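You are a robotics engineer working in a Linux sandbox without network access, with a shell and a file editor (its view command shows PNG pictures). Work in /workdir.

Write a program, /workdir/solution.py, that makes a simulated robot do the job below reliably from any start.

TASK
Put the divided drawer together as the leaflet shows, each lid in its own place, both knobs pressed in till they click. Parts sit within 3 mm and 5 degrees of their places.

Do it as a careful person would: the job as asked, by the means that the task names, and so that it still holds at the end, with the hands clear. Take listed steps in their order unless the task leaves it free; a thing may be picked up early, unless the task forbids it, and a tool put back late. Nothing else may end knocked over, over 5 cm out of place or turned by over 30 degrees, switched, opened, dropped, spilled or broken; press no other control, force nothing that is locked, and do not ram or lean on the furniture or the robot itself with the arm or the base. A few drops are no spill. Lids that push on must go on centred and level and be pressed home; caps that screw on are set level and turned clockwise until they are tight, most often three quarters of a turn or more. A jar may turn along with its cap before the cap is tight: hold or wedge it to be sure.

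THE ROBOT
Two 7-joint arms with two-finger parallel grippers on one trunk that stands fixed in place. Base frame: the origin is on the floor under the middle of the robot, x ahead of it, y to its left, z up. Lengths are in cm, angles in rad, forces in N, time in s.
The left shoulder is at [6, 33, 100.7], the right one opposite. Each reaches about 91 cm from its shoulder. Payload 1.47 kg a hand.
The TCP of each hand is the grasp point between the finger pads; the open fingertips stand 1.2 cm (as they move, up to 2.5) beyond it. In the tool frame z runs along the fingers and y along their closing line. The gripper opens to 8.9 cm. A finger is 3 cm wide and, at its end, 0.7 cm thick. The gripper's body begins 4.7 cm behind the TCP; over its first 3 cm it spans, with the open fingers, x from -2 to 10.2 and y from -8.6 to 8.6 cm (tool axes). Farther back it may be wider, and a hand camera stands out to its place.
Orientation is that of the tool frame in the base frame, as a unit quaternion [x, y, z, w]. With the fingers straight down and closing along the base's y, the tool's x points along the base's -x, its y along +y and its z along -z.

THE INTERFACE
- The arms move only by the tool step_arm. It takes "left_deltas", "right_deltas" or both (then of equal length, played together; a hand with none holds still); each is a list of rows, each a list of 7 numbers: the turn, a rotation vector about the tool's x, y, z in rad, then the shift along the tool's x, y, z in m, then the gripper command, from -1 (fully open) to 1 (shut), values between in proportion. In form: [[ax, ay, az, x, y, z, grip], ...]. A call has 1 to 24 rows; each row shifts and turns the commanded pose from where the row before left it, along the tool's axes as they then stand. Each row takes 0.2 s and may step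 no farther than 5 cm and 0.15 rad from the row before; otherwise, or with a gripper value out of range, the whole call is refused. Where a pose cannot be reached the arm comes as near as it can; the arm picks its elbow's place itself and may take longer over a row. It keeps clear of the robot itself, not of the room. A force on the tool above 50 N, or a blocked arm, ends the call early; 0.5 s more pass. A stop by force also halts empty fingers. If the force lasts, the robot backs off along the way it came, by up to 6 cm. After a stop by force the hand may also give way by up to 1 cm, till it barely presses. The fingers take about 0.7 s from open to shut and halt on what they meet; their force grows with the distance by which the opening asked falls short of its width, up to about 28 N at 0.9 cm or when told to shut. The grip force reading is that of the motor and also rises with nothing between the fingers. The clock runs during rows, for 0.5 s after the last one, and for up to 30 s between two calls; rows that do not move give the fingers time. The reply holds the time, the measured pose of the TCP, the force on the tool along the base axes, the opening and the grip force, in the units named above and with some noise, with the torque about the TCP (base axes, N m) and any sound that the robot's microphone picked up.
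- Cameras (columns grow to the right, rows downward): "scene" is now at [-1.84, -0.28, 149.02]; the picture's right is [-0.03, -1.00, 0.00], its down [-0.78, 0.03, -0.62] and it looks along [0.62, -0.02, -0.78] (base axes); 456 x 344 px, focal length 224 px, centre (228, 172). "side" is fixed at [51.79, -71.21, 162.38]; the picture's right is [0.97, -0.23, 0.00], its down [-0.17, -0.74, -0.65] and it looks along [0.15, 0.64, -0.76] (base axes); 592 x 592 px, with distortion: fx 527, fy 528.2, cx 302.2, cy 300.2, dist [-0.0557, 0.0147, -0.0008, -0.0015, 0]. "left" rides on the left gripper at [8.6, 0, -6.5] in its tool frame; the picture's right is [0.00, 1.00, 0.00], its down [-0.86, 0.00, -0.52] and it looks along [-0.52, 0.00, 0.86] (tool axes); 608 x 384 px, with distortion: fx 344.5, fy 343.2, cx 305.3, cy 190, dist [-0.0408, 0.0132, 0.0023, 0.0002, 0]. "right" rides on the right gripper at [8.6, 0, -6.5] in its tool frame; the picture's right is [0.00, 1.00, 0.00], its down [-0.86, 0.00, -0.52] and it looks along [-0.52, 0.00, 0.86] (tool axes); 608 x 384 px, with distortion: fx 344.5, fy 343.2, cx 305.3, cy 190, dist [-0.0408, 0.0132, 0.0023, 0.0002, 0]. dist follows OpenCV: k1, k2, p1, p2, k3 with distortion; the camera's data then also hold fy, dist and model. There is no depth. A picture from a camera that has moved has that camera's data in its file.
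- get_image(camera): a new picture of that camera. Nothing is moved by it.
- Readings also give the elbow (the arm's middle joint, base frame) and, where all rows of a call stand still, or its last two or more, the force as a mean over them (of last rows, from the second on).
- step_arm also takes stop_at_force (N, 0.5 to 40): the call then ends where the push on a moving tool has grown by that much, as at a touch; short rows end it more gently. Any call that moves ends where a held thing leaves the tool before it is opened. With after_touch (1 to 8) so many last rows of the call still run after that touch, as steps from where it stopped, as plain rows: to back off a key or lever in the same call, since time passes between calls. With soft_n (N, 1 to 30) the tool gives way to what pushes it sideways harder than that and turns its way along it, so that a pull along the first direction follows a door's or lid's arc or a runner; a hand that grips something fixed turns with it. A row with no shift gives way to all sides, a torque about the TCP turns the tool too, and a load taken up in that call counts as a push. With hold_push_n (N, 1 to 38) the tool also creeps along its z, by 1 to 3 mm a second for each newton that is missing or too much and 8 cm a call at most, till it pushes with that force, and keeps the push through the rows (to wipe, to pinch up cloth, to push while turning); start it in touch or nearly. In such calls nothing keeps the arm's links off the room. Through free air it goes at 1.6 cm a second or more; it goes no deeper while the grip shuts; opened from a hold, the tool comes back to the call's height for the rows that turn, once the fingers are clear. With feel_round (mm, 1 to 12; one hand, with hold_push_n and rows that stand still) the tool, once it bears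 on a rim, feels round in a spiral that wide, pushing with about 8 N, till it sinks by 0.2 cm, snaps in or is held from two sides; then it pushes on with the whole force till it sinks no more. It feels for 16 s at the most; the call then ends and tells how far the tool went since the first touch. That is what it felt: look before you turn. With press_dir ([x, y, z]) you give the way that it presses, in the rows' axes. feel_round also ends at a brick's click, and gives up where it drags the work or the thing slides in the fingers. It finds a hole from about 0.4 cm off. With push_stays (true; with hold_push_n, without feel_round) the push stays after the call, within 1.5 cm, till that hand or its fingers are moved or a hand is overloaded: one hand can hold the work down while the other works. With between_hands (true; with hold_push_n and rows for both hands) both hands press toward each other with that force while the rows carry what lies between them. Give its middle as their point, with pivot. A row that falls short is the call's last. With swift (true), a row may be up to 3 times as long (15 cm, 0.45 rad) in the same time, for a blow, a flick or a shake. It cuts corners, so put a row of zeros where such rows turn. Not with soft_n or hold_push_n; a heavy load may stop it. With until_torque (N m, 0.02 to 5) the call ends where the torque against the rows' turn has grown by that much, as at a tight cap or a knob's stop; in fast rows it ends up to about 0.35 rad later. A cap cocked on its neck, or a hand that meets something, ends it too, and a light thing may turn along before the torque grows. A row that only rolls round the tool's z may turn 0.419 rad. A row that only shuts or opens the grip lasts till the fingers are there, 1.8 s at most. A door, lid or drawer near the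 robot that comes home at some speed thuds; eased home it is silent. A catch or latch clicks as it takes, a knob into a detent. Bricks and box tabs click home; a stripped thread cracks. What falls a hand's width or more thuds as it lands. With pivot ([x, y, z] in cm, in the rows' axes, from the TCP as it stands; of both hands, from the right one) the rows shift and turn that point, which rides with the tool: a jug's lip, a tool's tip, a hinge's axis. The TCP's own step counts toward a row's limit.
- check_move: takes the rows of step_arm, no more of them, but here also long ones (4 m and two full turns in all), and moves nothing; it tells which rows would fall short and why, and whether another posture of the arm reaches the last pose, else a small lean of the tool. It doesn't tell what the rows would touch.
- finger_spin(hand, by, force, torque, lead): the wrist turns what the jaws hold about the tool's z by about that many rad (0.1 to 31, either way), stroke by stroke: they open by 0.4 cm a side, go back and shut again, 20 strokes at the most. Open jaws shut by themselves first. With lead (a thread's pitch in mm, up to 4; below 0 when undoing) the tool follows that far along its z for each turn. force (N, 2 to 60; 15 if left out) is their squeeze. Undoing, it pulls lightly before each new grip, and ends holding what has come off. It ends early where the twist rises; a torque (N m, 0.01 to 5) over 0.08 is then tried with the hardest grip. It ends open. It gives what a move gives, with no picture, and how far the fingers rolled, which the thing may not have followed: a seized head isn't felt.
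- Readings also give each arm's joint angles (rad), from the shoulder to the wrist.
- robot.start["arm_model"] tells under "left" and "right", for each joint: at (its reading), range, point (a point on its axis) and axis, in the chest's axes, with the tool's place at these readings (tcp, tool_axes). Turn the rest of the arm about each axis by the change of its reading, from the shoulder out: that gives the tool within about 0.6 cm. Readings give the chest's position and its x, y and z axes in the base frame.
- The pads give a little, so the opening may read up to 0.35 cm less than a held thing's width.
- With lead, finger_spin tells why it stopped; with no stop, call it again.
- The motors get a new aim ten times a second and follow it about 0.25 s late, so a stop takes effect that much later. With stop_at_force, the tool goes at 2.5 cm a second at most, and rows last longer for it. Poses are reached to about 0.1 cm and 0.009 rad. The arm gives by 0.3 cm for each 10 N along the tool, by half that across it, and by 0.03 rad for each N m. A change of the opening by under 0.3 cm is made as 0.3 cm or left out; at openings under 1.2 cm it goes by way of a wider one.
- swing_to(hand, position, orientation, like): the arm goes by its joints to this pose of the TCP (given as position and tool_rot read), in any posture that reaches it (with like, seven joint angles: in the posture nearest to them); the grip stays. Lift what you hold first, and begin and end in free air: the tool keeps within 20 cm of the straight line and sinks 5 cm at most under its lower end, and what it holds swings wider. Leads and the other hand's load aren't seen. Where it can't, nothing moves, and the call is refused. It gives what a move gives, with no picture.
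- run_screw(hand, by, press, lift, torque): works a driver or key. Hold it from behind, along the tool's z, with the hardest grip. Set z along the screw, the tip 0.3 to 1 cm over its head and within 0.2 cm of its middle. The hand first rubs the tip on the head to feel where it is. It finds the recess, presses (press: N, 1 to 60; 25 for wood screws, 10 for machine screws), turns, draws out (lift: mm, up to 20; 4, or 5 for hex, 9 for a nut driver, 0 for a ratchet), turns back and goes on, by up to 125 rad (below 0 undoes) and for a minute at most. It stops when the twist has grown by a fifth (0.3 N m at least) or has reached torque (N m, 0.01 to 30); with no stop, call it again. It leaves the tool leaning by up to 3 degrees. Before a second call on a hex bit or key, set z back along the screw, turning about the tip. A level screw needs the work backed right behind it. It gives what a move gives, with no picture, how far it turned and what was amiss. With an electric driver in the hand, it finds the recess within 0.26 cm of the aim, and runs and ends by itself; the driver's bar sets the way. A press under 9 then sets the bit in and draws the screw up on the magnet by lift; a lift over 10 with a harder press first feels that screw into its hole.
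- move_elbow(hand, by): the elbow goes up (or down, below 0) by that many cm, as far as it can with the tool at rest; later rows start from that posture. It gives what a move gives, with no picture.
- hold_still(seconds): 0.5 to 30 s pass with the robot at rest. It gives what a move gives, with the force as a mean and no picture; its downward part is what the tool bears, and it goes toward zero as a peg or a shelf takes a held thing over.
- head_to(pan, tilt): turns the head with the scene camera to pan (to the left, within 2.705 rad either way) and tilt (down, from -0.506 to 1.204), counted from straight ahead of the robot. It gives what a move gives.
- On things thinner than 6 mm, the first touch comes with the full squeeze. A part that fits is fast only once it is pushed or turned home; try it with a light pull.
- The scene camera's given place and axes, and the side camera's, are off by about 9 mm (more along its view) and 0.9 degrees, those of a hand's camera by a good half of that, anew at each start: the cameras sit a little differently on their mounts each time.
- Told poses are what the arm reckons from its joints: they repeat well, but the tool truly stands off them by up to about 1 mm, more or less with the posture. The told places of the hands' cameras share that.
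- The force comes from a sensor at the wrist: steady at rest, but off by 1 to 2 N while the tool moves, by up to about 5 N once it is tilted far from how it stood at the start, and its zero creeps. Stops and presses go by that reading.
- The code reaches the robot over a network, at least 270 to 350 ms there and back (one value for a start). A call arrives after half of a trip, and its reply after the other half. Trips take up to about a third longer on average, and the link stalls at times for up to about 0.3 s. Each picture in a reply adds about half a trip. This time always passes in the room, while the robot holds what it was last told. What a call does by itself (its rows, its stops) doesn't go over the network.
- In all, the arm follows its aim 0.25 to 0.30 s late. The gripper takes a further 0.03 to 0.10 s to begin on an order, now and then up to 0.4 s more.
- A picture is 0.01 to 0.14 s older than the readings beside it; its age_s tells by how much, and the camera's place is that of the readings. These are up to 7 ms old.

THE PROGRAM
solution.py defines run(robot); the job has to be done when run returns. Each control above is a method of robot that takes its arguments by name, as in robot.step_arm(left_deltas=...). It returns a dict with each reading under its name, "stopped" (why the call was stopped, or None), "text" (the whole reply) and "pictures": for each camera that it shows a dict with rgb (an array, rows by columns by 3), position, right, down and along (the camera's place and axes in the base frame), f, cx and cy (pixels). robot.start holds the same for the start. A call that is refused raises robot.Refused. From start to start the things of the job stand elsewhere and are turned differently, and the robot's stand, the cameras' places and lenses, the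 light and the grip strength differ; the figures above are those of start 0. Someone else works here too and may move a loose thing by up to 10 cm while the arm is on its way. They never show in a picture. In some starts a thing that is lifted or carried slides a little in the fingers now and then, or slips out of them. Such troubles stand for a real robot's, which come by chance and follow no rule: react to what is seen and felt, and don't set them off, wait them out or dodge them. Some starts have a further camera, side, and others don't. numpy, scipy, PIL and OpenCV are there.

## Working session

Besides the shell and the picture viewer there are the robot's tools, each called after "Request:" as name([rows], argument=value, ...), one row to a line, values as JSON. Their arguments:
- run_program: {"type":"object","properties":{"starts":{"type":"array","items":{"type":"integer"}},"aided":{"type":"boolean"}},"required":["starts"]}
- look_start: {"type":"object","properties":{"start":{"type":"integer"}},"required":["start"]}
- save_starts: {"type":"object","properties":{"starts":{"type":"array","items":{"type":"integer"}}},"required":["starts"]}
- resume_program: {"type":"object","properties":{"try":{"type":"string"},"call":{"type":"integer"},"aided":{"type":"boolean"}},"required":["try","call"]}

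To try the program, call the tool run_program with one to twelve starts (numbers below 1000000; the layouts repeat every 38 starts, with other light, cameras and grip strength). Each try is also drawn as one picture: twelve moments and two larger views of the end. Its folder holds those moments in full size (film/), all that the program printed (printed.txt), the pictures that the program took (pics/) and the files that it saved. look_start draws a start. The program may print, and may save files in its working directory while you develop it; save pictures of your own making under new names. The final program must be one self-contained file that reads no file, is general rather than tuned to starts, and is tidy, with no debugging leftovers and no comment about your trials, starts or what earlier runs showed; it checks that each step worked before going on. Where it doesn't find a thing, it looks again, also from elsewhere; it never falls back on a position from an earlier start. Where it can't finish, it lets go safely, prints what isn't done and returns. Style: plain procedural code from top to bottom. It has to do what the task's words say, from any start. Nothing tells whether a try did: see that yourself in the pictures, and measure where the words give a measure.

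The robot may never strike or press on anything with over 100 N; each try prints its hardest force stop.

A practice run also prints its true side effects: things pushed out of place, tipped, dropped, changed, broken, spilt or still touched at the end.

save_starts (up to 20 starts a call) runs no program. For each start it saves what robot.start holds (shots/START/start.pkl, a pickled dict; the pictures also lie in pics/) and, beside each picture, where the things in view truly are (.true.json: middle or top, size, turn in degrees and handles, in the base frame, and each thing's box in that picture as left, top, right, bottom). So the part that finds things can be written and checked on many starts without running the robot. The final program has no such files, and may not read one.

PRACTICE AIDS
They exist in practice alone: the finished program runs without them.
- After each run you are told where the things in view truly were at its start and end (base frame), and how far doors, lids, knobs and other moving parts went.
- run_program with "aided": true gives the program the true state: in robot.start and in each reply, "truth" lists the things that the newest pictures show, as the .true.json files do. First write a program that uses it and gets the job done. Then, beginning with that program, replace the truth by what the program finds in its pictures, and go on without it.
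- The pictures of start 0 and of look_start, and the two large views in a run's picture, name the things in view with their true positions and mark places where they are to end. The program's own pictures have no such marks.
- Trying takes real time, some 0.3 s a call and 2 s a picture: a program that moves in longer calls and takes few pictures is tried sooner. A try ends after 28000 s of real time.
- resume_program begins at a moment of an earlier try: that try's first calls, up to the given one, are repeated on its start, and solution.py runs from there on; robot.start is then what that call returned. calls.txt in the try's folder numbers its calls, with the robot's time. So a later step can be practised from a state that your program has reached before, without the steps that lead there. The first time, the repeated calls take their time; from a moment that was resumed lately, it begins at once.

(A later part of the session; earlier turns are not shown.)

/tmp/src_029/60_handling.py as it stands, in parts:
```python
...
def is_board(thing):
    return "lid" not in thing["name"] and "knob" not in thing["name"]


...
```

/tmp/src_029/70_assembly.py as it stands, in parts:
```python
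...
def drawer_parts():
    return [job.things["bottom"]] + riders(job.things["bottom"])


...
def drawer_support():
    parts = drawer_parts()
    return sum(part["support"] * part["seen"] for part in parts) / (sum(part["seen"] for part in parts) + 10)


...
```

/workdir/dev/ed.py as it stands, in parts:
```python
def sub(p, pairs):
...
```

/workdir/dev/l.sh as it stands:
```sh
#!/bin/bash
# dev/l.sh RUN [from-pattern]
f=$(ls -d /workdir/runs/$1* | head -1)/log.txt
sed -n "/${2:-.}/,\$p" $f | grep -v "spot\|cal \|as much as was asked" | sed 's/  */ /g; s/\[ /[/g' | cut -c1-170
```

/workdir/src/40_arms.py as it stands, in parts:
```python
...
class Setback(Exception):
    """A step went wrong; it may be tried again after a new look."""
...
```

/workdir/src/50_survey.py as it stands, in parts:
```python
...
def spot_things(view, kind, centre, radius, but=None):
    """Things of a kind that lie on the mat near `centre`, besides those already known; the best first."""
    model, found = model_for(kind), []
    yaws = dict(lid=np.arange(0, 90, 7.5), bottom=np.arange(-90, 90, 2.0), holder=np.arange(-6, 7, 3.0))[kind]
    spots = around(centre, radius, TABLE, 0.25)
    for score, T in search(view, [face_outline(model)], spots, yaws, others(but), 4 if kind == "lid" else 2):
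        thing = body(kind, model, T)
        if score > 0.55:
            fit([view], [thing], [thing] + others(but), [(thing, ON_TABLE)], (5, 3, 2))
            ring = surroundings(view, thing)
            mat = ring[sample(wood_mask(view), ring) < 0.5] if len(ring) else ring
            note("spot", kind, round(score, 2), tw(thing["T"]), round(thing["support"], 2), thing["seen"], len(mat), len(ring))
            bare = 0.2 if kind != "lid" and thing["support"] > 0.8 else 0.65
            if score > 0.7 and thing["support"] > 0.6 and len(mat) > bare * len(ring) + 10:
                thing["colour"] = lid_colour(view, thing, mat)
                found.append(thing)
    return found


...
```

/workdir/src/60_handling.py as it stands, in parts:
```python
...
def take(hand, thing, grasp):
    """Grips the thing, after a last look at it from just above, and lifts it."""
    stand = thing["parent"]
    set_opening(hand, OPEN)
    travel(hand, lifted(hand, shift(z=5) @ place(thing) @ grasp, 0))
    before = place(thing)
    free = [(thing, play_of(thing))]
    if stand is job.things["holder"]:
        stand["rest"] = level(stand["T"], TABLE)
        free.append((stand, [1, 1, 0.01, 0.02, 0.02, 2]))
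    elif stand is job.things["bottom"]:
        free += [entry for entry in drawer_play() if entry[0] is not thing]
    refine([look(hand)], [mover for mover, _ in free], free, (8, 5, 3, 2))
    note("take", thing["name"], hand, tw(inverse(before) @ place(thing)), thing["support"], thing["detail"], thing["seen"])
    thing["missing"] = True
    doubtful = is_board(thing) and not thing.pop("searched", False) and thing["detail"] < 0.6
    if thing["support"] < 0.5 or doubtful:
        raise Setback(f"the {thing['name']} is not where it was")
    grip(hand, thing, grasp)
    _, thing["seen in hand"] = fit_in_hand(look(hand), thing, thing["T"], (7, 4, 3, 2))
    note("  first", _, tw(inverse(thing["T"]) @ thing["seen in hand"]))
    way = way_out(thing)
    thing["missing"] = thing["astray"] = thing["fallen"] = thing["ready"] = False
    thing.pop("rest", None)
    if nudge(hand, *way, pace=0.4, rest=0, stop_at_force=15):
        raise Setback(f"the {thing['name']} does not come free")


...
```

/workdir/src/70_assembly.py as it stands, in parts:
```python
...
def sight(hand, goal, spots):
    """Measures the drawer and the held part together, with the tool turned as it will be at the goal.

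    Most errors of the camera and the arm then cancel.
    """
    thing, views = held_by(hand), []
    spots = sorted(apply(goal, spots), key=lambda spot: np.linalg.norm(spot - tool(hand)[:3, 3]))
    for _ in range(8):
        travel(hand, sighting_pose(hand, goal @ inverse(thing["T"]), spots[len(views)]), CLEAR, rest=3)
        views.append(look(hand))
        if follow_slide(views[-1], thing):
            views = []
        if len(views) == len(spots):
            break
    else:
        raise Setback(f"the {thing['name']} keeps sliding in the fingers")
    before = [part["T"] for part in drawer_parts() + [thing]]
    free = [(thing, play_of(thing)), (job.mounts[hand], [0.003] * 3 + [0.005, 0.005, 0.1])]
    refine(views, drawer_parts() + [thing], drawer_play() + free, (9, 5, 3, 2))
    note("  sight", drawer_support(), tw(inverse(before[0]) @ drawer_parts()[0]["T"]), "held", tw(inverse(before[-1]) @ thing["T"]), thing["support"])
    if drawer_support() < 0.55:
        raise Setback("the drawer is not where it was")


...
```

View /workdir/v/a.png

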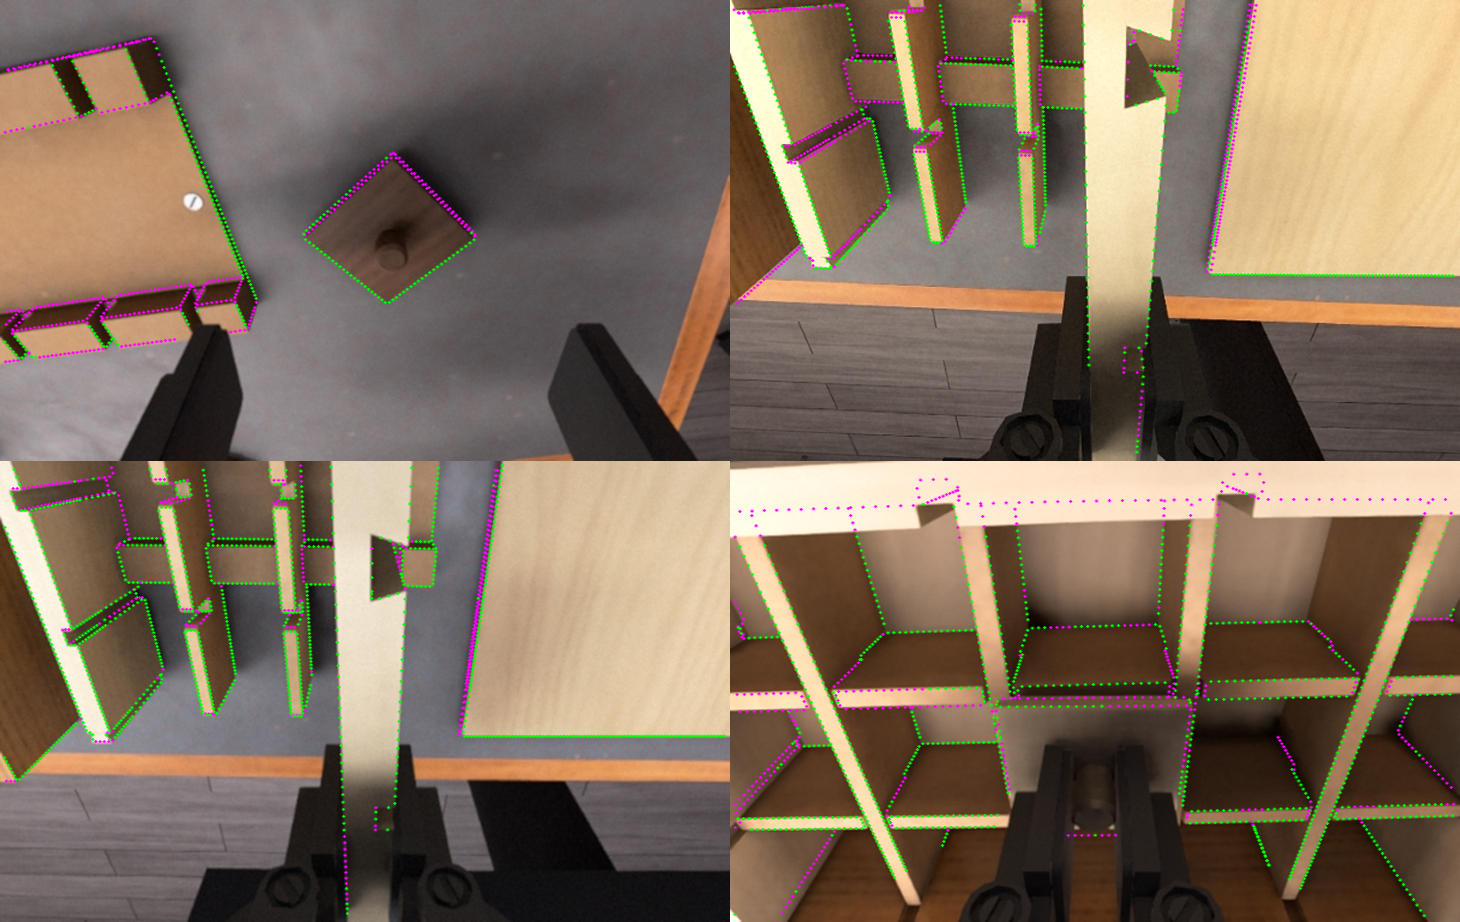

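```bash
cd /workdir && sed -n '1,238p' src/30_vision.py
```

```text
# ---------------------------------------------------------------- fitting models to pictures
# A body is a dict: its pose T in its parent's frame (a body, a hand's name or None) and a model.

CAMERA_MOUNT = pose(np.array([[0, 1, 0], [-0.8557, 0, -0.5175], [-0.5175, 0, 0.8557]]).T, [8.6, 0, -6.5])


def body(name, model, T, parent=None):
    return dict(name=name, model=model, T=T, parent=parent)


def chain(thing):
    """The thing and the bodies that it rides on, and the hand (or None) that they all hang on."""
    links = []
    while isinstance(thing, dict):
        links.append(thing)
        thing = thing["parent"]
    return links, thing


def place_of(thing, hands=None):
    links, hand = chain(thing)
    T = hands[hand] if hand else np.eye(4)
    for link in reversed(links):
        T = T @ link["T"]
    return T


def make_view(picture, mount, hands, hand=None, hiding=()):
    """A picture made ready for fitting. `mount` is the correction of its camera's told pose."""
    axes = np.array([picture["right"], picture["down"], picture["along"]], float).T
    told = pose(Rotation.from_matrix(axes).as_matrix(), picture["position"])
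    smooth = cv2.GaussianBlur(picture["rgb"].astype(np.float32), (0, 0), 0.8)
    grey = smooth.mean(2, keepdims=True)
    colour = np.concatenate([grey, smooth[..., :1] - smooth[..., 2:], smooth[..., 1:2] - grey], 2)
    colour[..., 1] *= 0.6
    slopes = [cv2.Sobel(colour, cv2.CV_32F, *order, ksize=3, scale=1 / 8) for order in ((1, 0), (0, 1))]
    noise = np.median(np.linalg.norm(slopes[0], axis=2))
    return dict(rgb=picture["rgb"], slopes=slopes, noise=max(noise, 0.5), told=told, hand=hand, hands=hands,
                mount=mount, error=dict(body("error", None, np.eye(4)), rest=np.eye(4)), hiding=list(hiding),
                focal=np.array([picture["f"], picture.get("fy", picture["f"])]),
                centre=np.array([picture["cx"], picture["cy"]]) - 0.5,
                dist=np.array(picture.get("dist", np.zeros(5)), float))


def camera_of(view):
    return view["told"] @ view["error"]["T"] @ view["mount"]["T"]


def seen_place(view, thing):
    """The thing's pose in the camera's frame. What the camera's own hand holds shares its error."""
    if view["hand"] and chain(thing)[1] == view["hand"]:
        return inverse(view["told"] @ view["mount"]["T"]) @ place_of(thing, view["hands"])
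    return inverse(camera_of(view)) @ place_of(thing, view["hands"])


def project(view, points):
    """Pixels of points given in the camera's frame."""
    xy = np.clip(points[..., :2] / np.maximum(points[..., 2:], 0.5), -1.6, 1.6)
    x, y = xy[..., 0], xy[..., 1]
    k1, k2, p1, p2, k3 = view["dist"]
    r2 = x * x + y * y
    gain = 1 + r2 * (k1 + r2 * (k2 + r2 * k3))
    bent = np.stack([x * gain + 2 * p1 * x * y + p2 * (r2 + 2 * x * x),
                     y * gain + p1 * (r2 + 2 * y * y) + 2 * p2 * x * y], -1)
    return bent * view["focal"] + view["centre"]


def in_picture(view, pixels, margin=3):
    height, width = view["rgb"].shape[:2]
    return ((pixels >= margin) & (pixels <= [width - 1 - margin, height - 1 - margin])).all(-1)


def sample(image, pixels):
    flat = pixels.reshape(-1, 2).astype(np.float32)
    flat = np.r_[flat, np.zeros((-len(flat) % 1024, 2), np.float32)].reshape(-1, 1024, 2)
    values = cv2.remap(image, flat, None, cv2.INTER_LINEAR).reshape(-1, *image.shape[2:])
    return values[:pixels.size // 2].reshape(pixels.shape[:-1] + image.shape[2:])


def crosses(faces, eye, points):
    """Whether the line from each point to the eye runs through one of the convex pieces."""
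    near = (faces[..., :3] @ points.T + faces[..., 3:] + 0.004).astype(np.float32)
    far = (faces[..., :3] @ eye + faces[..., 3] + 0.004).astype(np.float32)[..., None]
    share = near / np.where(near == far, 1e-9, near - far)
    enters = np.where(near > 0, np.where(far > 0, 2, share), 0).max(1)
    leaves = np.where((near <= 0) & (far > 0), share, 1).min(1)
    return (enters < leaves).any(0)


def hidden(view, points, things):
    """Which points (camera frame) lie behind any of the things."""
    result = np.zeros(len(points), bool)
    for thing in list(things) + view["hiding"]:
        model, back = thing["model"], inverse(seen_place(view, thing))
        local = apply(back, points)
        bounds = np.c_[np.r_[np.eye(3), -np.eye(3)], np.r_[-model["high"], model["low"]] - 0.01]
        open_ = np.flatnonzero(~result & crosses(bounds[None], back[:3, 3], local))
        if len(open_):
            result[open_] = crosses(model["faces"], back[:3, 3], local[open_])
    return result


def edge_points(view, thing, things, step=4.0):
    """The thing's edge points that the camera sees, about `step` pixels apart: indices, pixels, normals."""
    model, T = thing["model"], seen_place(view, thing)
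    points = apply(T, model["points"])
    pixels = project(view, points)
    rounded = "normals" in model
    if rounded:
        normals, rays = model["normals"] @ T[:3, :3].T, points / np.linalg.norm(points, axis=1, keepdims=True)
    tangents = np.cross(normals, rays) if rounded else model["tangents"] @ T[:3, :3].T
    along = project(view, points + 0.02 * tangents) - pixels
    scale = np.linalg.norm(along, axis=1) / 0.02
    if rounded:
        chosen = np.abs((normals * rays).sum(1)) < 0.07
    else:
        chosen = np.arange(len(points)) % np.clip(np.round(step / (0.22 * scale + 1e-6)), 1, 6) == 0
    index = np.flatnonzero(chosen & (points[:, 2] > 2) & in_picture(view, pixels)
                           & (scale * points[:, 2] > 0.2 * view["focal"][0]))
    index = index[~hidden(view, points[index], things)]
    return index, pixels[index], along[index][:, ::-1] * [1, -1] / (0.02 * scale[index, None])


def edge_strength(view, pixels, normals):
    """The picture's slope across edges with the given normals, less what runs the wrong way."""
    gx, gy = (sample(slope, pixels) for slope in view["slopes"])
    across = np.linalg.norm(gx * normals[..., :1] + gy * normals[..., 1:], axis=-1)
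    lengthwise = np.linalg.norm(gx * normals[..., 1:] - gy * normals[..., :1], axis=-1)
    return across, lengthwise


def find_edges(view, pixels, normals, reach):
    """The three likeliest edges on each normal: offsets in pixels, and weights from 0 to 1."""
    offsets = np.arange(-np.ceil(reach) - 1, np.ceil(reach) + 1.1, 1.0)
    beside = normals[:, None, None, ::-1] * [1, -1] * np.array([-1.0, 0.0, 1.0])[:, None]
    spots = pixels[:, None, None] + normals[:, None, None] * offsets[:, None, None] + beside
    across, lengthwise = (a.mean(2) for a in edge_strength(view, spots, normals[:, None, None]))
    left, middle, right = across[:, :-2], across[:, 1:-1], across[:, 2:]
    peak = (middle > left) & (middle >= right) & (middle > 1.5 * lengthwise[:, 1:-1])
    over = np.maximum(middle / view["noise"] - 2.0, 0)
    weight = peak * over ** 2 / (over ** 2 + 16)
    exact = offsets[1:-1] + 0.5 * (right - left) / np.maximum(2 * middle - left - right, 1e-6) * peak
    best = np.argsort(-weight * np.exp(-0.5 * (exact / reach) ** 2), 1)[:, :3]
    return np.take_along_axis(exact, best, 1), np.take_along_axis(weight, best, 1)


def match(view, targets, things, reach):
    """Candidate picture edges for the seen edge points of each target."""
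    seen = [(thing, *edge_points(view, thing, things)) for thing in targets]
    seen = [entry for entry in seen if len(entry[1])]
    if not seen:
        return []
    all_pixels, all_normals = (np.vstack([entry[k] for entry in seen]) for k in (2, 3))
    matches = []
    for thing, index, pixels, normals in seen:
        gap = all_pixels[None].astype(np.float32) - pixels[:, None].astype(np.float32)
        across = np.abs(gap[..., 0] * normals[:, :1] + gap[..., 1] * normals[:, 1:])
        lengthwise = np.abs(gap[..., 0] * normals[:, 1:] - gap[..., 1] * normals[:, :1])
        crowded = ((across > 0.8) & (across < 3.5) & (lengthwise < 4) & (np.abs(normals @ all_normals.T) > 0.9)).any(1)
        offsets, weights = find_edges(view, pixels, normals, reach)
        edges = thing["model"]["edges"][index]
        trust = np.where(crowded, 0.15, 1.0) / np.sqrt(1 + np.bincount(edges)[edges] / 4)
        matches.append(dict(view=view, thing=thing, index=index, normals=normals, trust=trust, weights=weights,
                            found=(pixels * normals).sum(1)[:, None] + offsets))
    return matches


def match_rows(entry, columns):
    """A match's misses in pixels, and how they change with the twists of the bodies in `columns`."""
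    view, thing, normals = entry["view"], entry["thing"], entry["normals"]
    points = apply(seen_place(view, thing), thing["model"]["points"][entry["index"]])
    misses = entry["found"] - (project(view, points) * normals).sum(1)[:, None]
    pull = np.c_[normals, -(normals * points[:, :2]).sum(1) / points[:, 2]] * view["focal"][0] / points[:, 2:]
    links, hand = chain(thing)
    movers = [(link, seen_place(view, link), 1) for link in links] + [(view["mount"], np.eye(4), -1)]
    if not (hand and hand == view["hand"]):
        movers.append((view["error"], inverse(view["mount"]["T"]), -1))
    rows = np.zeros((len(points), 6 * len(columns)))
    for mover, T, sign in movers:
        if id(mover) in columns:
            local = pull @ T[:3, :3]
            k = 6 * columns[id(mover)]
            rows[:, k:k + 6] = sign * np.c_[local, np.cross(apply(inverse(T), points), local)]
    return misses, rows


def fit(views, targets, things, free, reaches=(6, 3, 2)):
    """Moves the free bodies until the targets' edges lie on the pictures' edges.

    `free` lists (body, spread): how far it may be off along and about its own axes (cm, degrees).
    Each target is left with "seen", the number of its edge points in sight, "support", the share of them
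    that were found, and "detail", that share with short edges counting as much as long ones.
    """
    columns = {id(mover): k for k, (mover, _) in enumerate(free)}
    priors = [mover.get("rest", mover["T"]).copy() for mover, _ in free]
    stiffness = np.concatenate([np.maximum(np.r_[s[:3], np.radians(s[3:])], 1e-5) ** -2.0 for _, s in free])
    for reach in reaches:
        matches = [entry for view in views for entry in match(view, targets, things, reach + 1)]
        for width in np.geomspace(0.6 * reach, max(0.25 * reach, 0.6), 4):
            normal = np.diag(stiffness)
            gradient = -stiffness * np.concatenate([to_twist(inverse(prior) @ mover["T"])
                                                    for prior, (mover, _) in zip(priors, free)])
            for entry in matches:
                misses, rows = match_rows(entry, columns)
                likely = entry["weights"] * np.exp(-0.5 * (misses / width) ** 2)
                weights = likely / (likely.sum(1, keepdims=True) + 0.15) * entry["trust"][:, None] / 0.5 ** 2
                normal += rows.T @ (rows * weights.sum(1)[:, None])
                gradient += rows.T @ (weights * misses).sum(1)
            for (mover, _), twist in zip(free, np.linalg.solve(normal, gradient).reshape(-1, 6)):
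                mover["T"] = mover["T"] @ from_twist(twist)
    for thing in targets:
        own = [entry for entry in matches if entry["thing"] is thing]
        thing["seen"], thing["support"], thing["detail"] = 0, 0.0, 0.0
        if own:
            hits = np.concatenate([((np.abs(match_rows(entry, {})[0]) < 1.2) & (entry["weights"] > 0.1)).any(1) for entry in own])
            edges = np.concatenate([thing["model"]["edges"][entry["index"]] for entry in own])
            thing["seen"], thing["support"] = len(hits), hits.mean()
            thing["detail"] = np.average(hits, weights=1 / np.bincount(edges)[edges])
    spreads = np.sqrt(np.diag(np.linalg.inv(normal))).reshape(-1, 6)
    for (mover, _), spread in zip(free, spreads):
        mover["spread"] = np.r_[spread[:3], np.degrees(spread[3:])]
    return matches


# ---------------------------------------------------------------- searching pictures

def grid(xs, ys, z, step):
    x, y = np.meshgrid(np.arange(xs[0], xs[1] + 0.01, step), np.arange(ys[0], ys[1] + 0.01, step))
    return np.c_[x.ravel(), y.ravel(), np.full(x.size, z)]


def around(point, radius, z, step):
    return grid((point[0] - radius, point[0] + radius), (point[1] - radius, point[1] + radius), z, step)


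def pixels_of(view, points):
    return project(view, apply(inverse(camera_of(view)), points))
```

```bash
cd /workdir && cat > /tmp/e5.py <<'EOF'
exec(open('/workdir/dev/ed.py').read())
sub(50,[('''            bare = 0.2 if kind != "lid" and thing["support"] > 0.8 else 0.65
''','''            bare = 0.65 if thing["support"] < 0.75 or kind == "lid" and score < 0.85 else 0.2
''')])
sub(60,[('''    doubtful = is_board(thing) and not thing.pop("searched", False) and thing["detail"] < 0.6
    if thing["support"] < 0.5 or doubtful:
''','''    doubtful = thing["support"] < 0.5 or is_board(thing) and thing["detail"] < 0.6
    if doubtful and not (thing.pop("searched", False) and thing["support"] > 0.3):
''')])
sub(70,[('''    if drawer_support() < 0.55:
        raise Setback("the drawer is not where it was")''','''    if drawer_support() < (0.55 if len(drawer_parts()) > 1 else 0.38):
        raise Setback("the drawer is not where it was")''')])
EOF
python3 /tmp/e5.py; cat src/20_models.py; sed -n '238,303p' src/30_vision.py
```

```text
# ---------------------------------------------------------------- the parts
# A board's frame has x along it, y across it and z up from the middle of its foot. The drawer's
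# frame is the bottom's: x from the front to the back, y to the left, z up from the table.

PITCH = 5.2
INNER_WIDTH, INNER_DEPTH = 25.4, 15.0
FLOOR, WALL_TOP, DIVIDER_HEIGHT = 1.0, 7.0, 4.0
WALL, FRONT_WALL, DIVIDER = 1.1, 1.8, 0.6
GROOVE, GROOVE_DEPTH = 0.7, 0.4
BOTTOM_HALF = (8.05, 13.15)
MIDDLE = -0.55
COLUMNS = PITCH * np.array([-1.5, -0.5, 0.5, 1.5])
ROWS = PITCH * np.array([-0.5, 0.5])
TAIL_TOP = 6.1
HOLE_HEIGHT = 3.85
LID_HALF, LID_PLUG, LID_TOP, PEG_TOP, PEG = 2.55, 0.7, 1.1, 2.6, 1.3
KNOB, KNOB_END, KNOB_COLLAR, KNOB_TIP = 2.6, -0.7, 1.8, 3.0


def lands(start, end, cuts, width):
    """The stretches between cuts of the given width."""
    marks = [start] + [c + s * width / 2 for c in cuts for s in (-1, 1)] + [end]
    return list(zip(marks[::2], marks[1::2]))


def prism(outline, zs):
    return np.array([(x, y, z) for x, y in outline for z in zs], float)


def upright(outline, ys):
    return np.array([(x, y, z) for x, z in outline for y in ys], float)


def dovetail(root, length, neck, tip, z_full, z_end, chamfer=0.12):
    """A sliding tail whose end at z_end is chamfered; length is signed along x."""
    sign, up = np.sign(length), np.sign(z_end - z_full)
    full = [(root, -neck / 2), (root, neck / 2), (root + length, -tip / 2), (root + length, tip / 2)]
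    small = [(x - sign * chamfer * (x != root), y - np.sign(y) * chamfer) for x, y in full]
    return [prism(full, (z_full, z_end - 0.3 * up)), np.r_[prism(full, [z_end - 0.3 * up]), prism(small, [z_end])]]


def bottom_model():
    x, y = BOTTOM_HALF
    tongue = np.r_[box((-x, x), (-y + 0.15, y - 0.15), (0.5, FLOOR)), box((-x, x), (-y, y), (0.6, FLOOR - 0.1))]
    return solid([box((-x, x), (-y + 0.5, y - 0.5), (0, 0.5)), tongue])


def side_model(inward):
    """x counts from the middle of the drawer's inside; the grooves open toward y = inward."""
    front, rear, slot = -INNER_DEPTH / 2, 9.8, INNER_DEPTH / 2 + WALL / 2
    outer, face = -WALL / 2, WALL / 2
    deep, shallow, zs = face - 0.53, face - GROOVE_DEPTH, (FLOOR + 0.04, WALL_TOP)
    pieces = [box((front, rear), (outer, deep), (0, WALL_TOP)), box((front, rear), (deep, face), (0, 0.46)),
              prism([(slot + 0.5, deep), (slot + 0.34, face), (rear, face), (rear, deep)], zs),
              prism([(slot - 0.5, deep), (slot - 0.34, face), (ROWS[1] + GROOVE / 2, face),
                     (ROWS[1] + GROOVE / 2, deep)], zs)]
    pieces += [box(xs, (deep, face), zs) for xs in lands(front, rear, ROWS, GROOVE)[:2]]
    pieces += [box((x - GROOVE / 2, x + GROOVE / 2), (deep, shallow), zs) for x in ROWS]
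    pieces += dovetail(front, -0.9, 0.6, 1.0, FLOOR, TAIL_TOP)
    return solid([piece * [1, inward, 1] for piece in pieces])


def back_model():
    half, zs, floor = INNER_WIDTH / 2 - 0.03, (0, WALL_TOP - FLOOR), WALL / 2 - GROOVE_DEPTH
    pieces = [box((-half, half), (-WALL / 2, floor), zs)]
    pieces += [box(xs, (floor, WALL / 2), zs) for xs in lands(-half, half, COLUMNS, GROOVE)]
    for sign in (-1, 1):
        pieces += dovetail(sign * half, sign * 0.53, 0.6, 0.88, zs[1], 0)
    return solid(pieces)


def front_model():
    half, slot, face = 14.88, (INNER_WIDTH + WALL) / 2, FRONT_WALL / 2
    deep, floor, stop = face - 0.93, face - GROOVE_DEPTH, TAIL_TOP + 0.05
    inner = COLUMNS[-1] + GROOVE / 2
    pieces = [box((-half, half), (-face, deep), (0, WALL_TOP)), box((-inner, inner), (deep, floor), (0, WALL_TOP)),
              box((-inner, inner), (floor, face), (0, FLOOR))]
    pieces += [box(xs, (floor, face), (FLOOR, WALL_TOP)) for xs in lands(-half, half, COLUMNS, GROOVE)[1:-1]]
    for sign in (-1, 1):
        ends = [prism([(inner, deep), (inner, face), (slot - 0.35, face), (slot - 0.56, deep)], (0, stop)),
                prism([(half, deep), (half, face), (slot + 0.35, face), (slot + 0.56, deep)], (0, stop)),
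                box((inner, half), (deep, face), (stop, WALL_TOP))]
        pieces += [piece * [sign, 1, 1] for piece in ends]
    return solid(pieces)


def divider_model(length, cuts, slots_up):
    c, top, middle, half = 0.15, DIVIDER_HEIGHT, DIVIDER_HEIGHT / 2 - 0.05, length / 2
    outlines = [[(-half + c, 0), (half - c, 0), (half, c), (half, middle), (-half, middle), (-half, c)]]
    outlines += [[(a, middle), (b, middle), (b, top - c), (b - c, top), (a + c, top), (a, top - c)]
                 for a, b in lands(-half, half, cuts, GROOVE)]
    if not slots_up:
        outlines = [[(x, top - z) for x, z in outline] for outline in outlines]
    return solid([upright(outline, (-DIVIDER / 2, DIVIDER / 2)) for outline in outlines])


def round_piece(radii, zs):
    around = np.radians(np.arange(0, 360, 30))
    return np.array([(r * np.cos(a), r * np.sin(a), z) for r, z in zip(radii, zs) for a in around])


def lid_model():
    square = (-LID_HALF, LID_HALF)
    plug = np.r_[box((-2.0, 2.0), (-2.0, 2.0), [0]), box((-2.2, 2.2), (-2.2, 2.2), (0.25, LID_PLUG))]
    return solid([box(square, square, (LID_PLUG, LID_TOP))],
                 plain=[plug, round_piece((PEG / 2, PEG / 2), (LID_TOP, PEG_TOP))])


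def rack_model(slots, half):
    """slots: (y, thickness) of the boards, which stand on the plate between blocks."""
    low, high = min(slots)[0] - 2.15, max(slots)[0] + 2.15
    marks = [low] + sorted(y + s * (t / 2 + 0.05) for y, t in slots for s in (-1, 1)) + [high]
    blocks = [box((s * (half - 1.8), s * half), ys, (0.4, 2.0)) for s in (-1, 1) for ys in zip(marks[::2], marks[1::2])]
    return solid([box((-half, half), (low, high), (0, 0.4))] + blocks)


def knob_model():
    """Turned about x, which points along the peg from the middle of the head. It is seen by its silhouette."""
    profile = np.array([(KNOB_END, 0.9), (-0.58, 1.15), (-0.35, KNOB / 2), (0.37, KNOB / 2), (0.93, 0.72), (1.15, 0.68),
                        (KNOB_COLLAR, 0.88), (KNOB_COLLAR + 0.01, 0.39), (KNOB_TIP - 0.2, 0.39), (KNOB_TIP, 0.27)])
    pairs = list(zip(profile, profile[1:]))
    model = solid([], plain=[apply(turn(y=90), round_piece((a[1], b[1]), (a[0], b[0]))) for a, b in pairs])
    ring = np.radians(np.arange(0, 360, 5))
    ring = np.c_[np.ones(len(ring)), np.cos(ring), np.sin(ring)]
    rings = [(a + share * (b - a), (b - a) / np.linalg.norm(b - a)) for a, b in pairs for share in (0.15, 0.5, 0.85)]
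    model["points"] = np.vstack([ring * [x, r, r] for (x, r), _ in rings])
    model["normals"] = np.vstack([ring * [-dr, dx, dx] for _, (dx, dr) in rings])
    model["edges"] = np.arange(len(model["points"])) // (3 * len(ring))
    return model


def holder_model():
    return solid([box((0, 1.85), (-4.52, 4.52), (0, 4.65)), box((1.85, 3.52), (-4.52, 4.52), (0, 0.9))])


def leaflet_model():
    return solid([apply(turn(y=30), box((0, 0.05), (-21, 21), (0, 29.7)))], plain=[box((0.3, 17), (-21, 21), (-3, 0))])


def fingertip(opening):
    """How far the fingertips stand beyond the TCP."""
    return np.sqrt(5.5 ** 2 - (opening / 2 - 0.9) ** 2) - 3.0


def gripper_model(opening):
    """In the tool's frame. Its points cover the surface, to measure the room around it."""
    tip, y = fingertip(opening), opening / 2
    pad = np.r_[box((-1.55, 1.55), (y, y + 0.75), [tip]), box((-1.55, 1.55), (y, y + 1.3), [tip - 3.7])]
    knuckle = np.r_[box((-2, 2), (y + 0.1, y + 1.6), [tip - 3.7]), box((-2, 2), (y + 0.1, y + 3.6), [tip - 6]),
                    box((-2, 2), (0, y + 4.1), [-7.5])]
    trunk = [box((-4, 4), (-6.5, 6.5), (-16, -7.5)), box((4, 10.4), (-4.8, 4.8), (-12, -4.7)),
             box((-5.5, 5.5), (-5.5, 5.5), (-30, -16))]
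    fingers = [piece * [1, sign, 1] for piece in (pad, knuckle) for sign in (-1, 1)]
    model = solid([], plain=fingers + trunk)
    model["fingers"] = solid([], plain=[piece + [0.15, 0, 0.1] for piece in fingers])
    model["points"] = np.unique([a + share * (b - a) for piece in model["pieces"]
                                 for a, b in itertools.combinations(piece, 2) for share in (0, 0.5, 1)], axis=0)
    return model




def wood_mask(view, pale=2.5):
    """What is warmer in colour than the grey mat, or `pale` times as bright."""
    smooth = cv2.GaussianBlur(view["rgb"].astype(np.float32), (0, 0), 1.2) + 8
    red, warmth = smooth[..., 0], np.log(smooth[..., 0] / smooth[..., 2])
    warm = warmth > np.percentile(warmth[::4, ::4], 15) + 0.15
    return (warm | (red > min(235, pale * np.median(red[~warm])))).astype(np.float32)


def covered_mask(view, things):
    """What the given things, the fingers and the picture's border hide."""
    mask = np.zeros(view["rgb"].shape[:2], np.float32)
    for thing in list(things) + view["hiding"]:
        T = seen_place(view, thing)
        for piece in thing["model"]["pieces"]:
            corners = apply(T, piece)
            if corners[:, 2].min() > 0.5:
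                cv2.fillConvexPoly(mask, cv2.convexHull(np.round(project(view, corners)).astype(np.int32)), 1.0)
    return cv2.dilate(mask, np.ones((3, 3), np.uint8))


def face_outline(model, T=np.eye(4), count=12):
    """Points and tangents round the top of the model's bounds, as it stands at T, and points on that face."""
    corners = apply(T, np.vstack(model["pieces"][:model.get("main")]))
    low, high = corners.min(0), corners.max(0)
    middle, half = np.r_[(low[:2] + high[:2]) / 2, high[2]], (high - low) / 2 * [1, 1, 0]
    points, tangents = [], []
    for along, across in ((0, 1), (1, 0)):
        shares = np.linspace(-0.85, 0.85, int(np.clip(count * half[along] / half.max(), 3, count)))
        for sign in (-1, 1):
            points.append(middle + np.outer(shares, np.eye(3)[along] * half) + sign * np.eye(3)[across] * half)
            tangents.append(np.tile(np.eye(3)[along], (len(shares), 1)))
    inset = np.maximum(half - 0.7, 0)
    return np.vstack(points), np.vstack(tangents), middle + inset * [[0, 0, 0], [1, 1, 0], [-1, -1, 0], [1, -1, 0], [-1, 1, 0]]


def search(view, outlines, spots, yaws, known=(), count=1, apart=3.0):
    """The best poses, as (score from 0 to 1, pose), of wooden faces laid at each spot at each yaw."""
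    points, tangents, inside = (np.vstack(part) for part in zip(*outlines))
    seen = 1 - covered_mask(view, known)
    bare = seen * (1 - wood_mask(view, 1.3))
    found = []
    spots = spots[in_picture(view, pixels_of(view, spots), -20)]
    for yaw in yaws:
        T, left = turn(z=yaw), spots
        for point in apply(T, inside):
            left = left[sample(bare, pixels_of(view, left + point)) < 0.9] if len(left) else left
        left = left[sample(seen, pixels_of(view, left[:, None] + apply(T, points))).mean(1) > 0.55] if len(left) else left
        if not len(left):
            continue
        pixels = pixels_of(view, left[:, None] + apply(T, points))
        along = pixels_of(view, left[:, None] + apply(T, points + 0.1 * tangents)) - pixels
        along /= np.linalg.norm(along, axis=2, keepdims=True) + 1e-9
        across, lengthwise = edge_strength(view, pixels, along[..., ::-1] * [1, -1])
        weights = sample(seen, pixels)
        scores = (np.clip((across - lengthwise) / (5 * view["noise"]), 0, 1) * weights).sum(1) / (
            0.8 * weights.sum(1) + 0.2 * len(points))
        found += [(scores[k], shift(*left[k]) @ T) for k in np.argsort(-scores)[:60 * count]]
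    best = []
    for score, T in sorted(found, key=lambda entry: -entry[0]):
        if len(best) < count and all(distance(T, other) > apart for _, other in best):
            best.append((score, T))
    return best
```

```bash
cd /workdir && cat src/10_geometry.py; dev/l.sh 029_start305 'CHECKPOINT s12' | head -40
```

```text
"""Puts the divided drawer together as its leaflet shows.

Every part is known by a solid model. The hand cameras are calibrated on the racks, and the
models' edges are fitted to their pictures to find the parts on the table, in the fingers and in
the drawer. The joints are then closed by touch, and each is checked before the next step.
Lengths are in cm; poses are 4 x 4 matrices in the base frame unless said otherwise.
"""
import itertools
import types

import cv2
import numpy as np
from scipy.spatial import ConvexHull
from scipy.spatial.transform import Rotation


# ---------------------------------------------------------------- poses

def rotation(vector):
    angle = np.linalg.norm(vector)
    if angle < 1e-12:
        return np.eye(3)
    x, y, z = np.asarray(vector) / angle
    k = np.array([[0, -z, y], [z, 0, -x], [-y, x, 0]])
    return np.eye(3) + np.sin(angle) * k + (1 - np.cos(angle)) * k @ k


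def rotation_vector(matrix):
    return Rotation.from_matrix(matrix[:3, :3]).as_rotvec()


def pose(matrix, position):
    result = np.eye(4)
    result[:3, :3] = matrix
    result[:3, 3] = position
    return result


def shift(x=0.0, y=0.0, z=0.0):
    return pose(np.eye(3), [x, y, z])


def turn(x=0.0, y=0.0, z=0.0):
    """The turn by a rotation vector given in degrees."""
    return pose(rotation(np.radians([x, y, z])), 0)


def inverse(T):
    return pose(T[:3, :3].T, -T[:3, :3].T @ T[:3, 3])


def apply(T, points):
    return np.asarray(points, float) @ T[:3, :3].T + T[:3, 3]


def from_twist(twist):
    return pose(rotation(twist[3:]), twist[:3])


def to_twist(T):
    return np.r_[T[:3, 3], rotation_vector(T)]


def heading(T):
    return np.degrees(np.arctan2(T[1, 0], T[0, 0]))


def wrap(angle, period=360.0):
    return (angle + period / 2) % period - period / 2


def distance(A, B):
    return np.linalg.norm(A[:3, 3] - B[:3, 3])


def angle_between(A, B):
    return np.degrees(np.linalg.norm(rotation_vector(inverse(A) @ B)))


def between(A, B, share):
    return pose(A[:3, :3] @ rotation(share * rotation_vector(inverse(A) @ B)),
                A[:3, 3] + share * (B[:3, 3] - A[:3, 3]))


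# ---------------------------------------------------------------- solids made of convex pieces

MOST_FACES = 14


def box(xs, ys, zs):
    return np.array(list(itertools.product(xs, ys, zs)), float)


def faces_of(corners):
    """Rows (normal, offset) that are negative inside the piece, padded to one length."""
    faces = []
    for face in ConvexHull(corners).equations:
        if not any(np.abs(face - other).max() < 1e-5 for other in faces):
            faces.append(face)
    return np.array(faces + [[0, 0, 0, -1e3]] * (MOST_FACES - len(faces)))


def depth_inside(faces, points):
    """How far each point lies inside the union of the pieces; below zero, about how far outside."""
    return -(faces[..., :3] @ points.T + faces[..., 3:]).max(1).min(0)


def solid(pieces, spacing=0.22, plain=()):
    """The pieces' faces, and points with tangents along the true edges of their union.

    Pieces in `plain` hide things and stand in the way, but give no edges.
    """
    faces = np.array([faces_of(piece) for piece in list(pieces) + list(plain)])
    points, tangents, edges = [np.zeros((0, 3))], [np.zeros((0, 3))], [np.zeros(0, int)]
    ring = np.radians(np.arange(3, 360, 10))
    for corners, own in zip(pieces, faces):
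        touching = np.abs(corners @ own[:, :3].T + own[:, 3]) < 1e-5
        for i, j in itertools.combinations(range(len(corners)), 2):
            length = np.linalg.norm(corners[j] - corners[i])
            if (touching[i] & touching[j]).sum() < 2 or length < 0.29:
                continue
            tangent = (corners[j] - corners[i]) / length
            count = max(2, int(round(length / spacing)))
            along = corners[i] + np.outer(np.linspace(0.13, length - 0.13, count), tangent)
            normal = own[touching[i] & touching[j]][0, :3]
            around = 0.02 * (np.outer(np.cos(ring), normal) + np.outer(np.sin(ring), np.cross(tangent, normal)))
            filled = (depth_inside(faces, (along[:, None] + around).reshape(-1, 3)) > 0).reshape(count, -1).sum(1)
            along = along[(np.abs(filled - 18) > 2) & (filled < 34)]
            points.append(along)
            tangents.append(np.tile(tangent, (len(along), 1)))
            edges.append(np.full(len(along), len(edges)))
    points, tangents, edges = np.vstack(points), np.vstack(tangents), np.concatenate(edges)
    _, first = np.unique(np.round(points, 2) + 0.0, axis=0, return_index=True)
    first.sort()
    corners = np.vstack(list(pieces) + list(plain))
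    return dict(pieces=list(pieces) + list(plain), faces=faces, points=points[first], tangents=tangents[first],
                edges=edges[first], corners=corners, low=corners.min(0), high=corners.max(0))


def bounds_of(model):
    """The middle and the half sizes of the model's main block."""
    corners = np.vstack(model["pieces"][:model.get("main")])
    return (corners.max(0) + corners.min(0)) / 2, (corners.max(0) - corners.min(0)) / 2


[653] CHECKPOINT s12 cpu 58.524 robot time 1338.1
[661] find drawer 0.751 [-0.365 -0.144 -0.043 -0.05 0.048 -1.151] 0.776
[661] PUT left knob right 1.404 [-0.245 0. 1.378 179.753 -0. 9.42 ] [-11.65 -5.2 3.85 0. 0. 0. ]
[667] take left knob right [-0.043 0.177 0.013 -0.069 -0.049 -0.331] 0.648 0.557 54
[672] gripped 2.6 27.7 [0.84 0.08 0.53]
[673] first 0.286 [-0.124 0.02 0.015 0. -0.143 0.146]
[676] in hand 0.52 0.62 0.093
[676] sight 0.81 [0.178 0.058 0.093 -0.111 -0.183 -0.196] held [-0.112 0.016 0.025 -0.002 -1.066 0.45 ] 0.523
[679] in hand 0.31 0.34 0.105
[681] knob -1.3 [0. 0.07] [-1.315 0.005 0.138] [-0.239 0.29 0.022]
[682] knob -1.1 [0.009 0.071] [-1.092 -0.004 0.019] [0.18 0.109 0.07 ]
[683] knob -0.9 [0.012 0.073] [-1.017 -0.05 0.048] [-1.796 -0.543 -1.305]
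[685] knob -0.9 [-0.03 -0.029] [-0.867 -0.027 -0.081] [0.071 0.289 0.241]
[686] knob -0.7 [-0.022 -0.022] [-0.678 -0.07 0.006] [0.099 -0.01 -0.15 ]
[687] knob -0.5 [-0.022 -0.026] [-0.558 -0.038 0.006] [-0.18 0.111 -0.069]
[689] wiggle 3.459
[690] pushed [-3.947 -0.627 0.983]
[695] inspect left knob [-0.13 0. 0. ] [-0.13 0.03 0.01] 0.875 16 0.886 [54.258 10.2 0.348]
[700] squeeze 5.1 5.2 1.4 [-1.2 -0.06 0.6 ] [None, None]
[702] squeeze 4.6 4.68 2.2 [-2.77 -0.38 1.01] [None, None, None, None]
[703] SOUND heard: snap
[704] squeeze 0 4.4 27.9 [-1.74 -0.24 1.09] [None, None, None, None, 'snap', None]
[707] CHECKPOINT s13 cpu 61.099 robot time 1455.5
[707] PUT right knob right 1.457 [-0.245 0. 1.378 179.753 -0. 9.42 ] [-11.65 5.2 3.85 0. 0. 0. ]
[713] take right knob right [-0.088 -0.047 0.004 -0.006 -0.054 -0.135] 0.66 0.6 53
[718] gripped 2.6 28.2 [0.8 -0.32 0.36]
[719] first 0.286 [-0.101 0.017 0.014 0. 0.046 0.144]
[722] in hand 0.5 0.54 0.075
[722] sight 0.851 [0.099 0.06 0.023 -0.081 0.002 0.264] held [-0.053 0.024 0.034 -0.001 -2.577 0.196] 0.66
[725] in hand 0.35 0.38 0.095
[727] knob -1.3 [0. 0.07] [-1.3 -0.035 0.081] [0.109 -0.051 -0.011]
[728] knob -1.1 [-0.002 0.07 ] [-1.119 0.107 0.08 ] [-0.115 -0.308 -0.17 ]
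[729] knob -0.9 [-0.011 0.065] [-0.904 -0.04 0.058] [0.307 0.008 -0.582]
[730] knob -0.7 [-0.011 0.047] [-0.673 -0.033 0.057] [0.052 0.502 -0.829]
[731] knob -0.5 [0.005 0.022] [-0.474 -0.032 0.015] [-0.069 0.021 0.06 ]
[733] wiggle 3.929
[734] pushed [-2.896 -1.535 0.692]
[739] inspect right knob [-0.14 0.02 0.01] [-0.14 0.03 0.03] 0.87 23 0.888 [54.569 10.313 0.109]
[744] squeeze 5.1 5.16 0.9 [-0.97 0.25 0.53] [None, None]
[746] squeeze 4.6 4.64 1.6 [-2.6 -0.39 1.05] [None, None, None, None]
```

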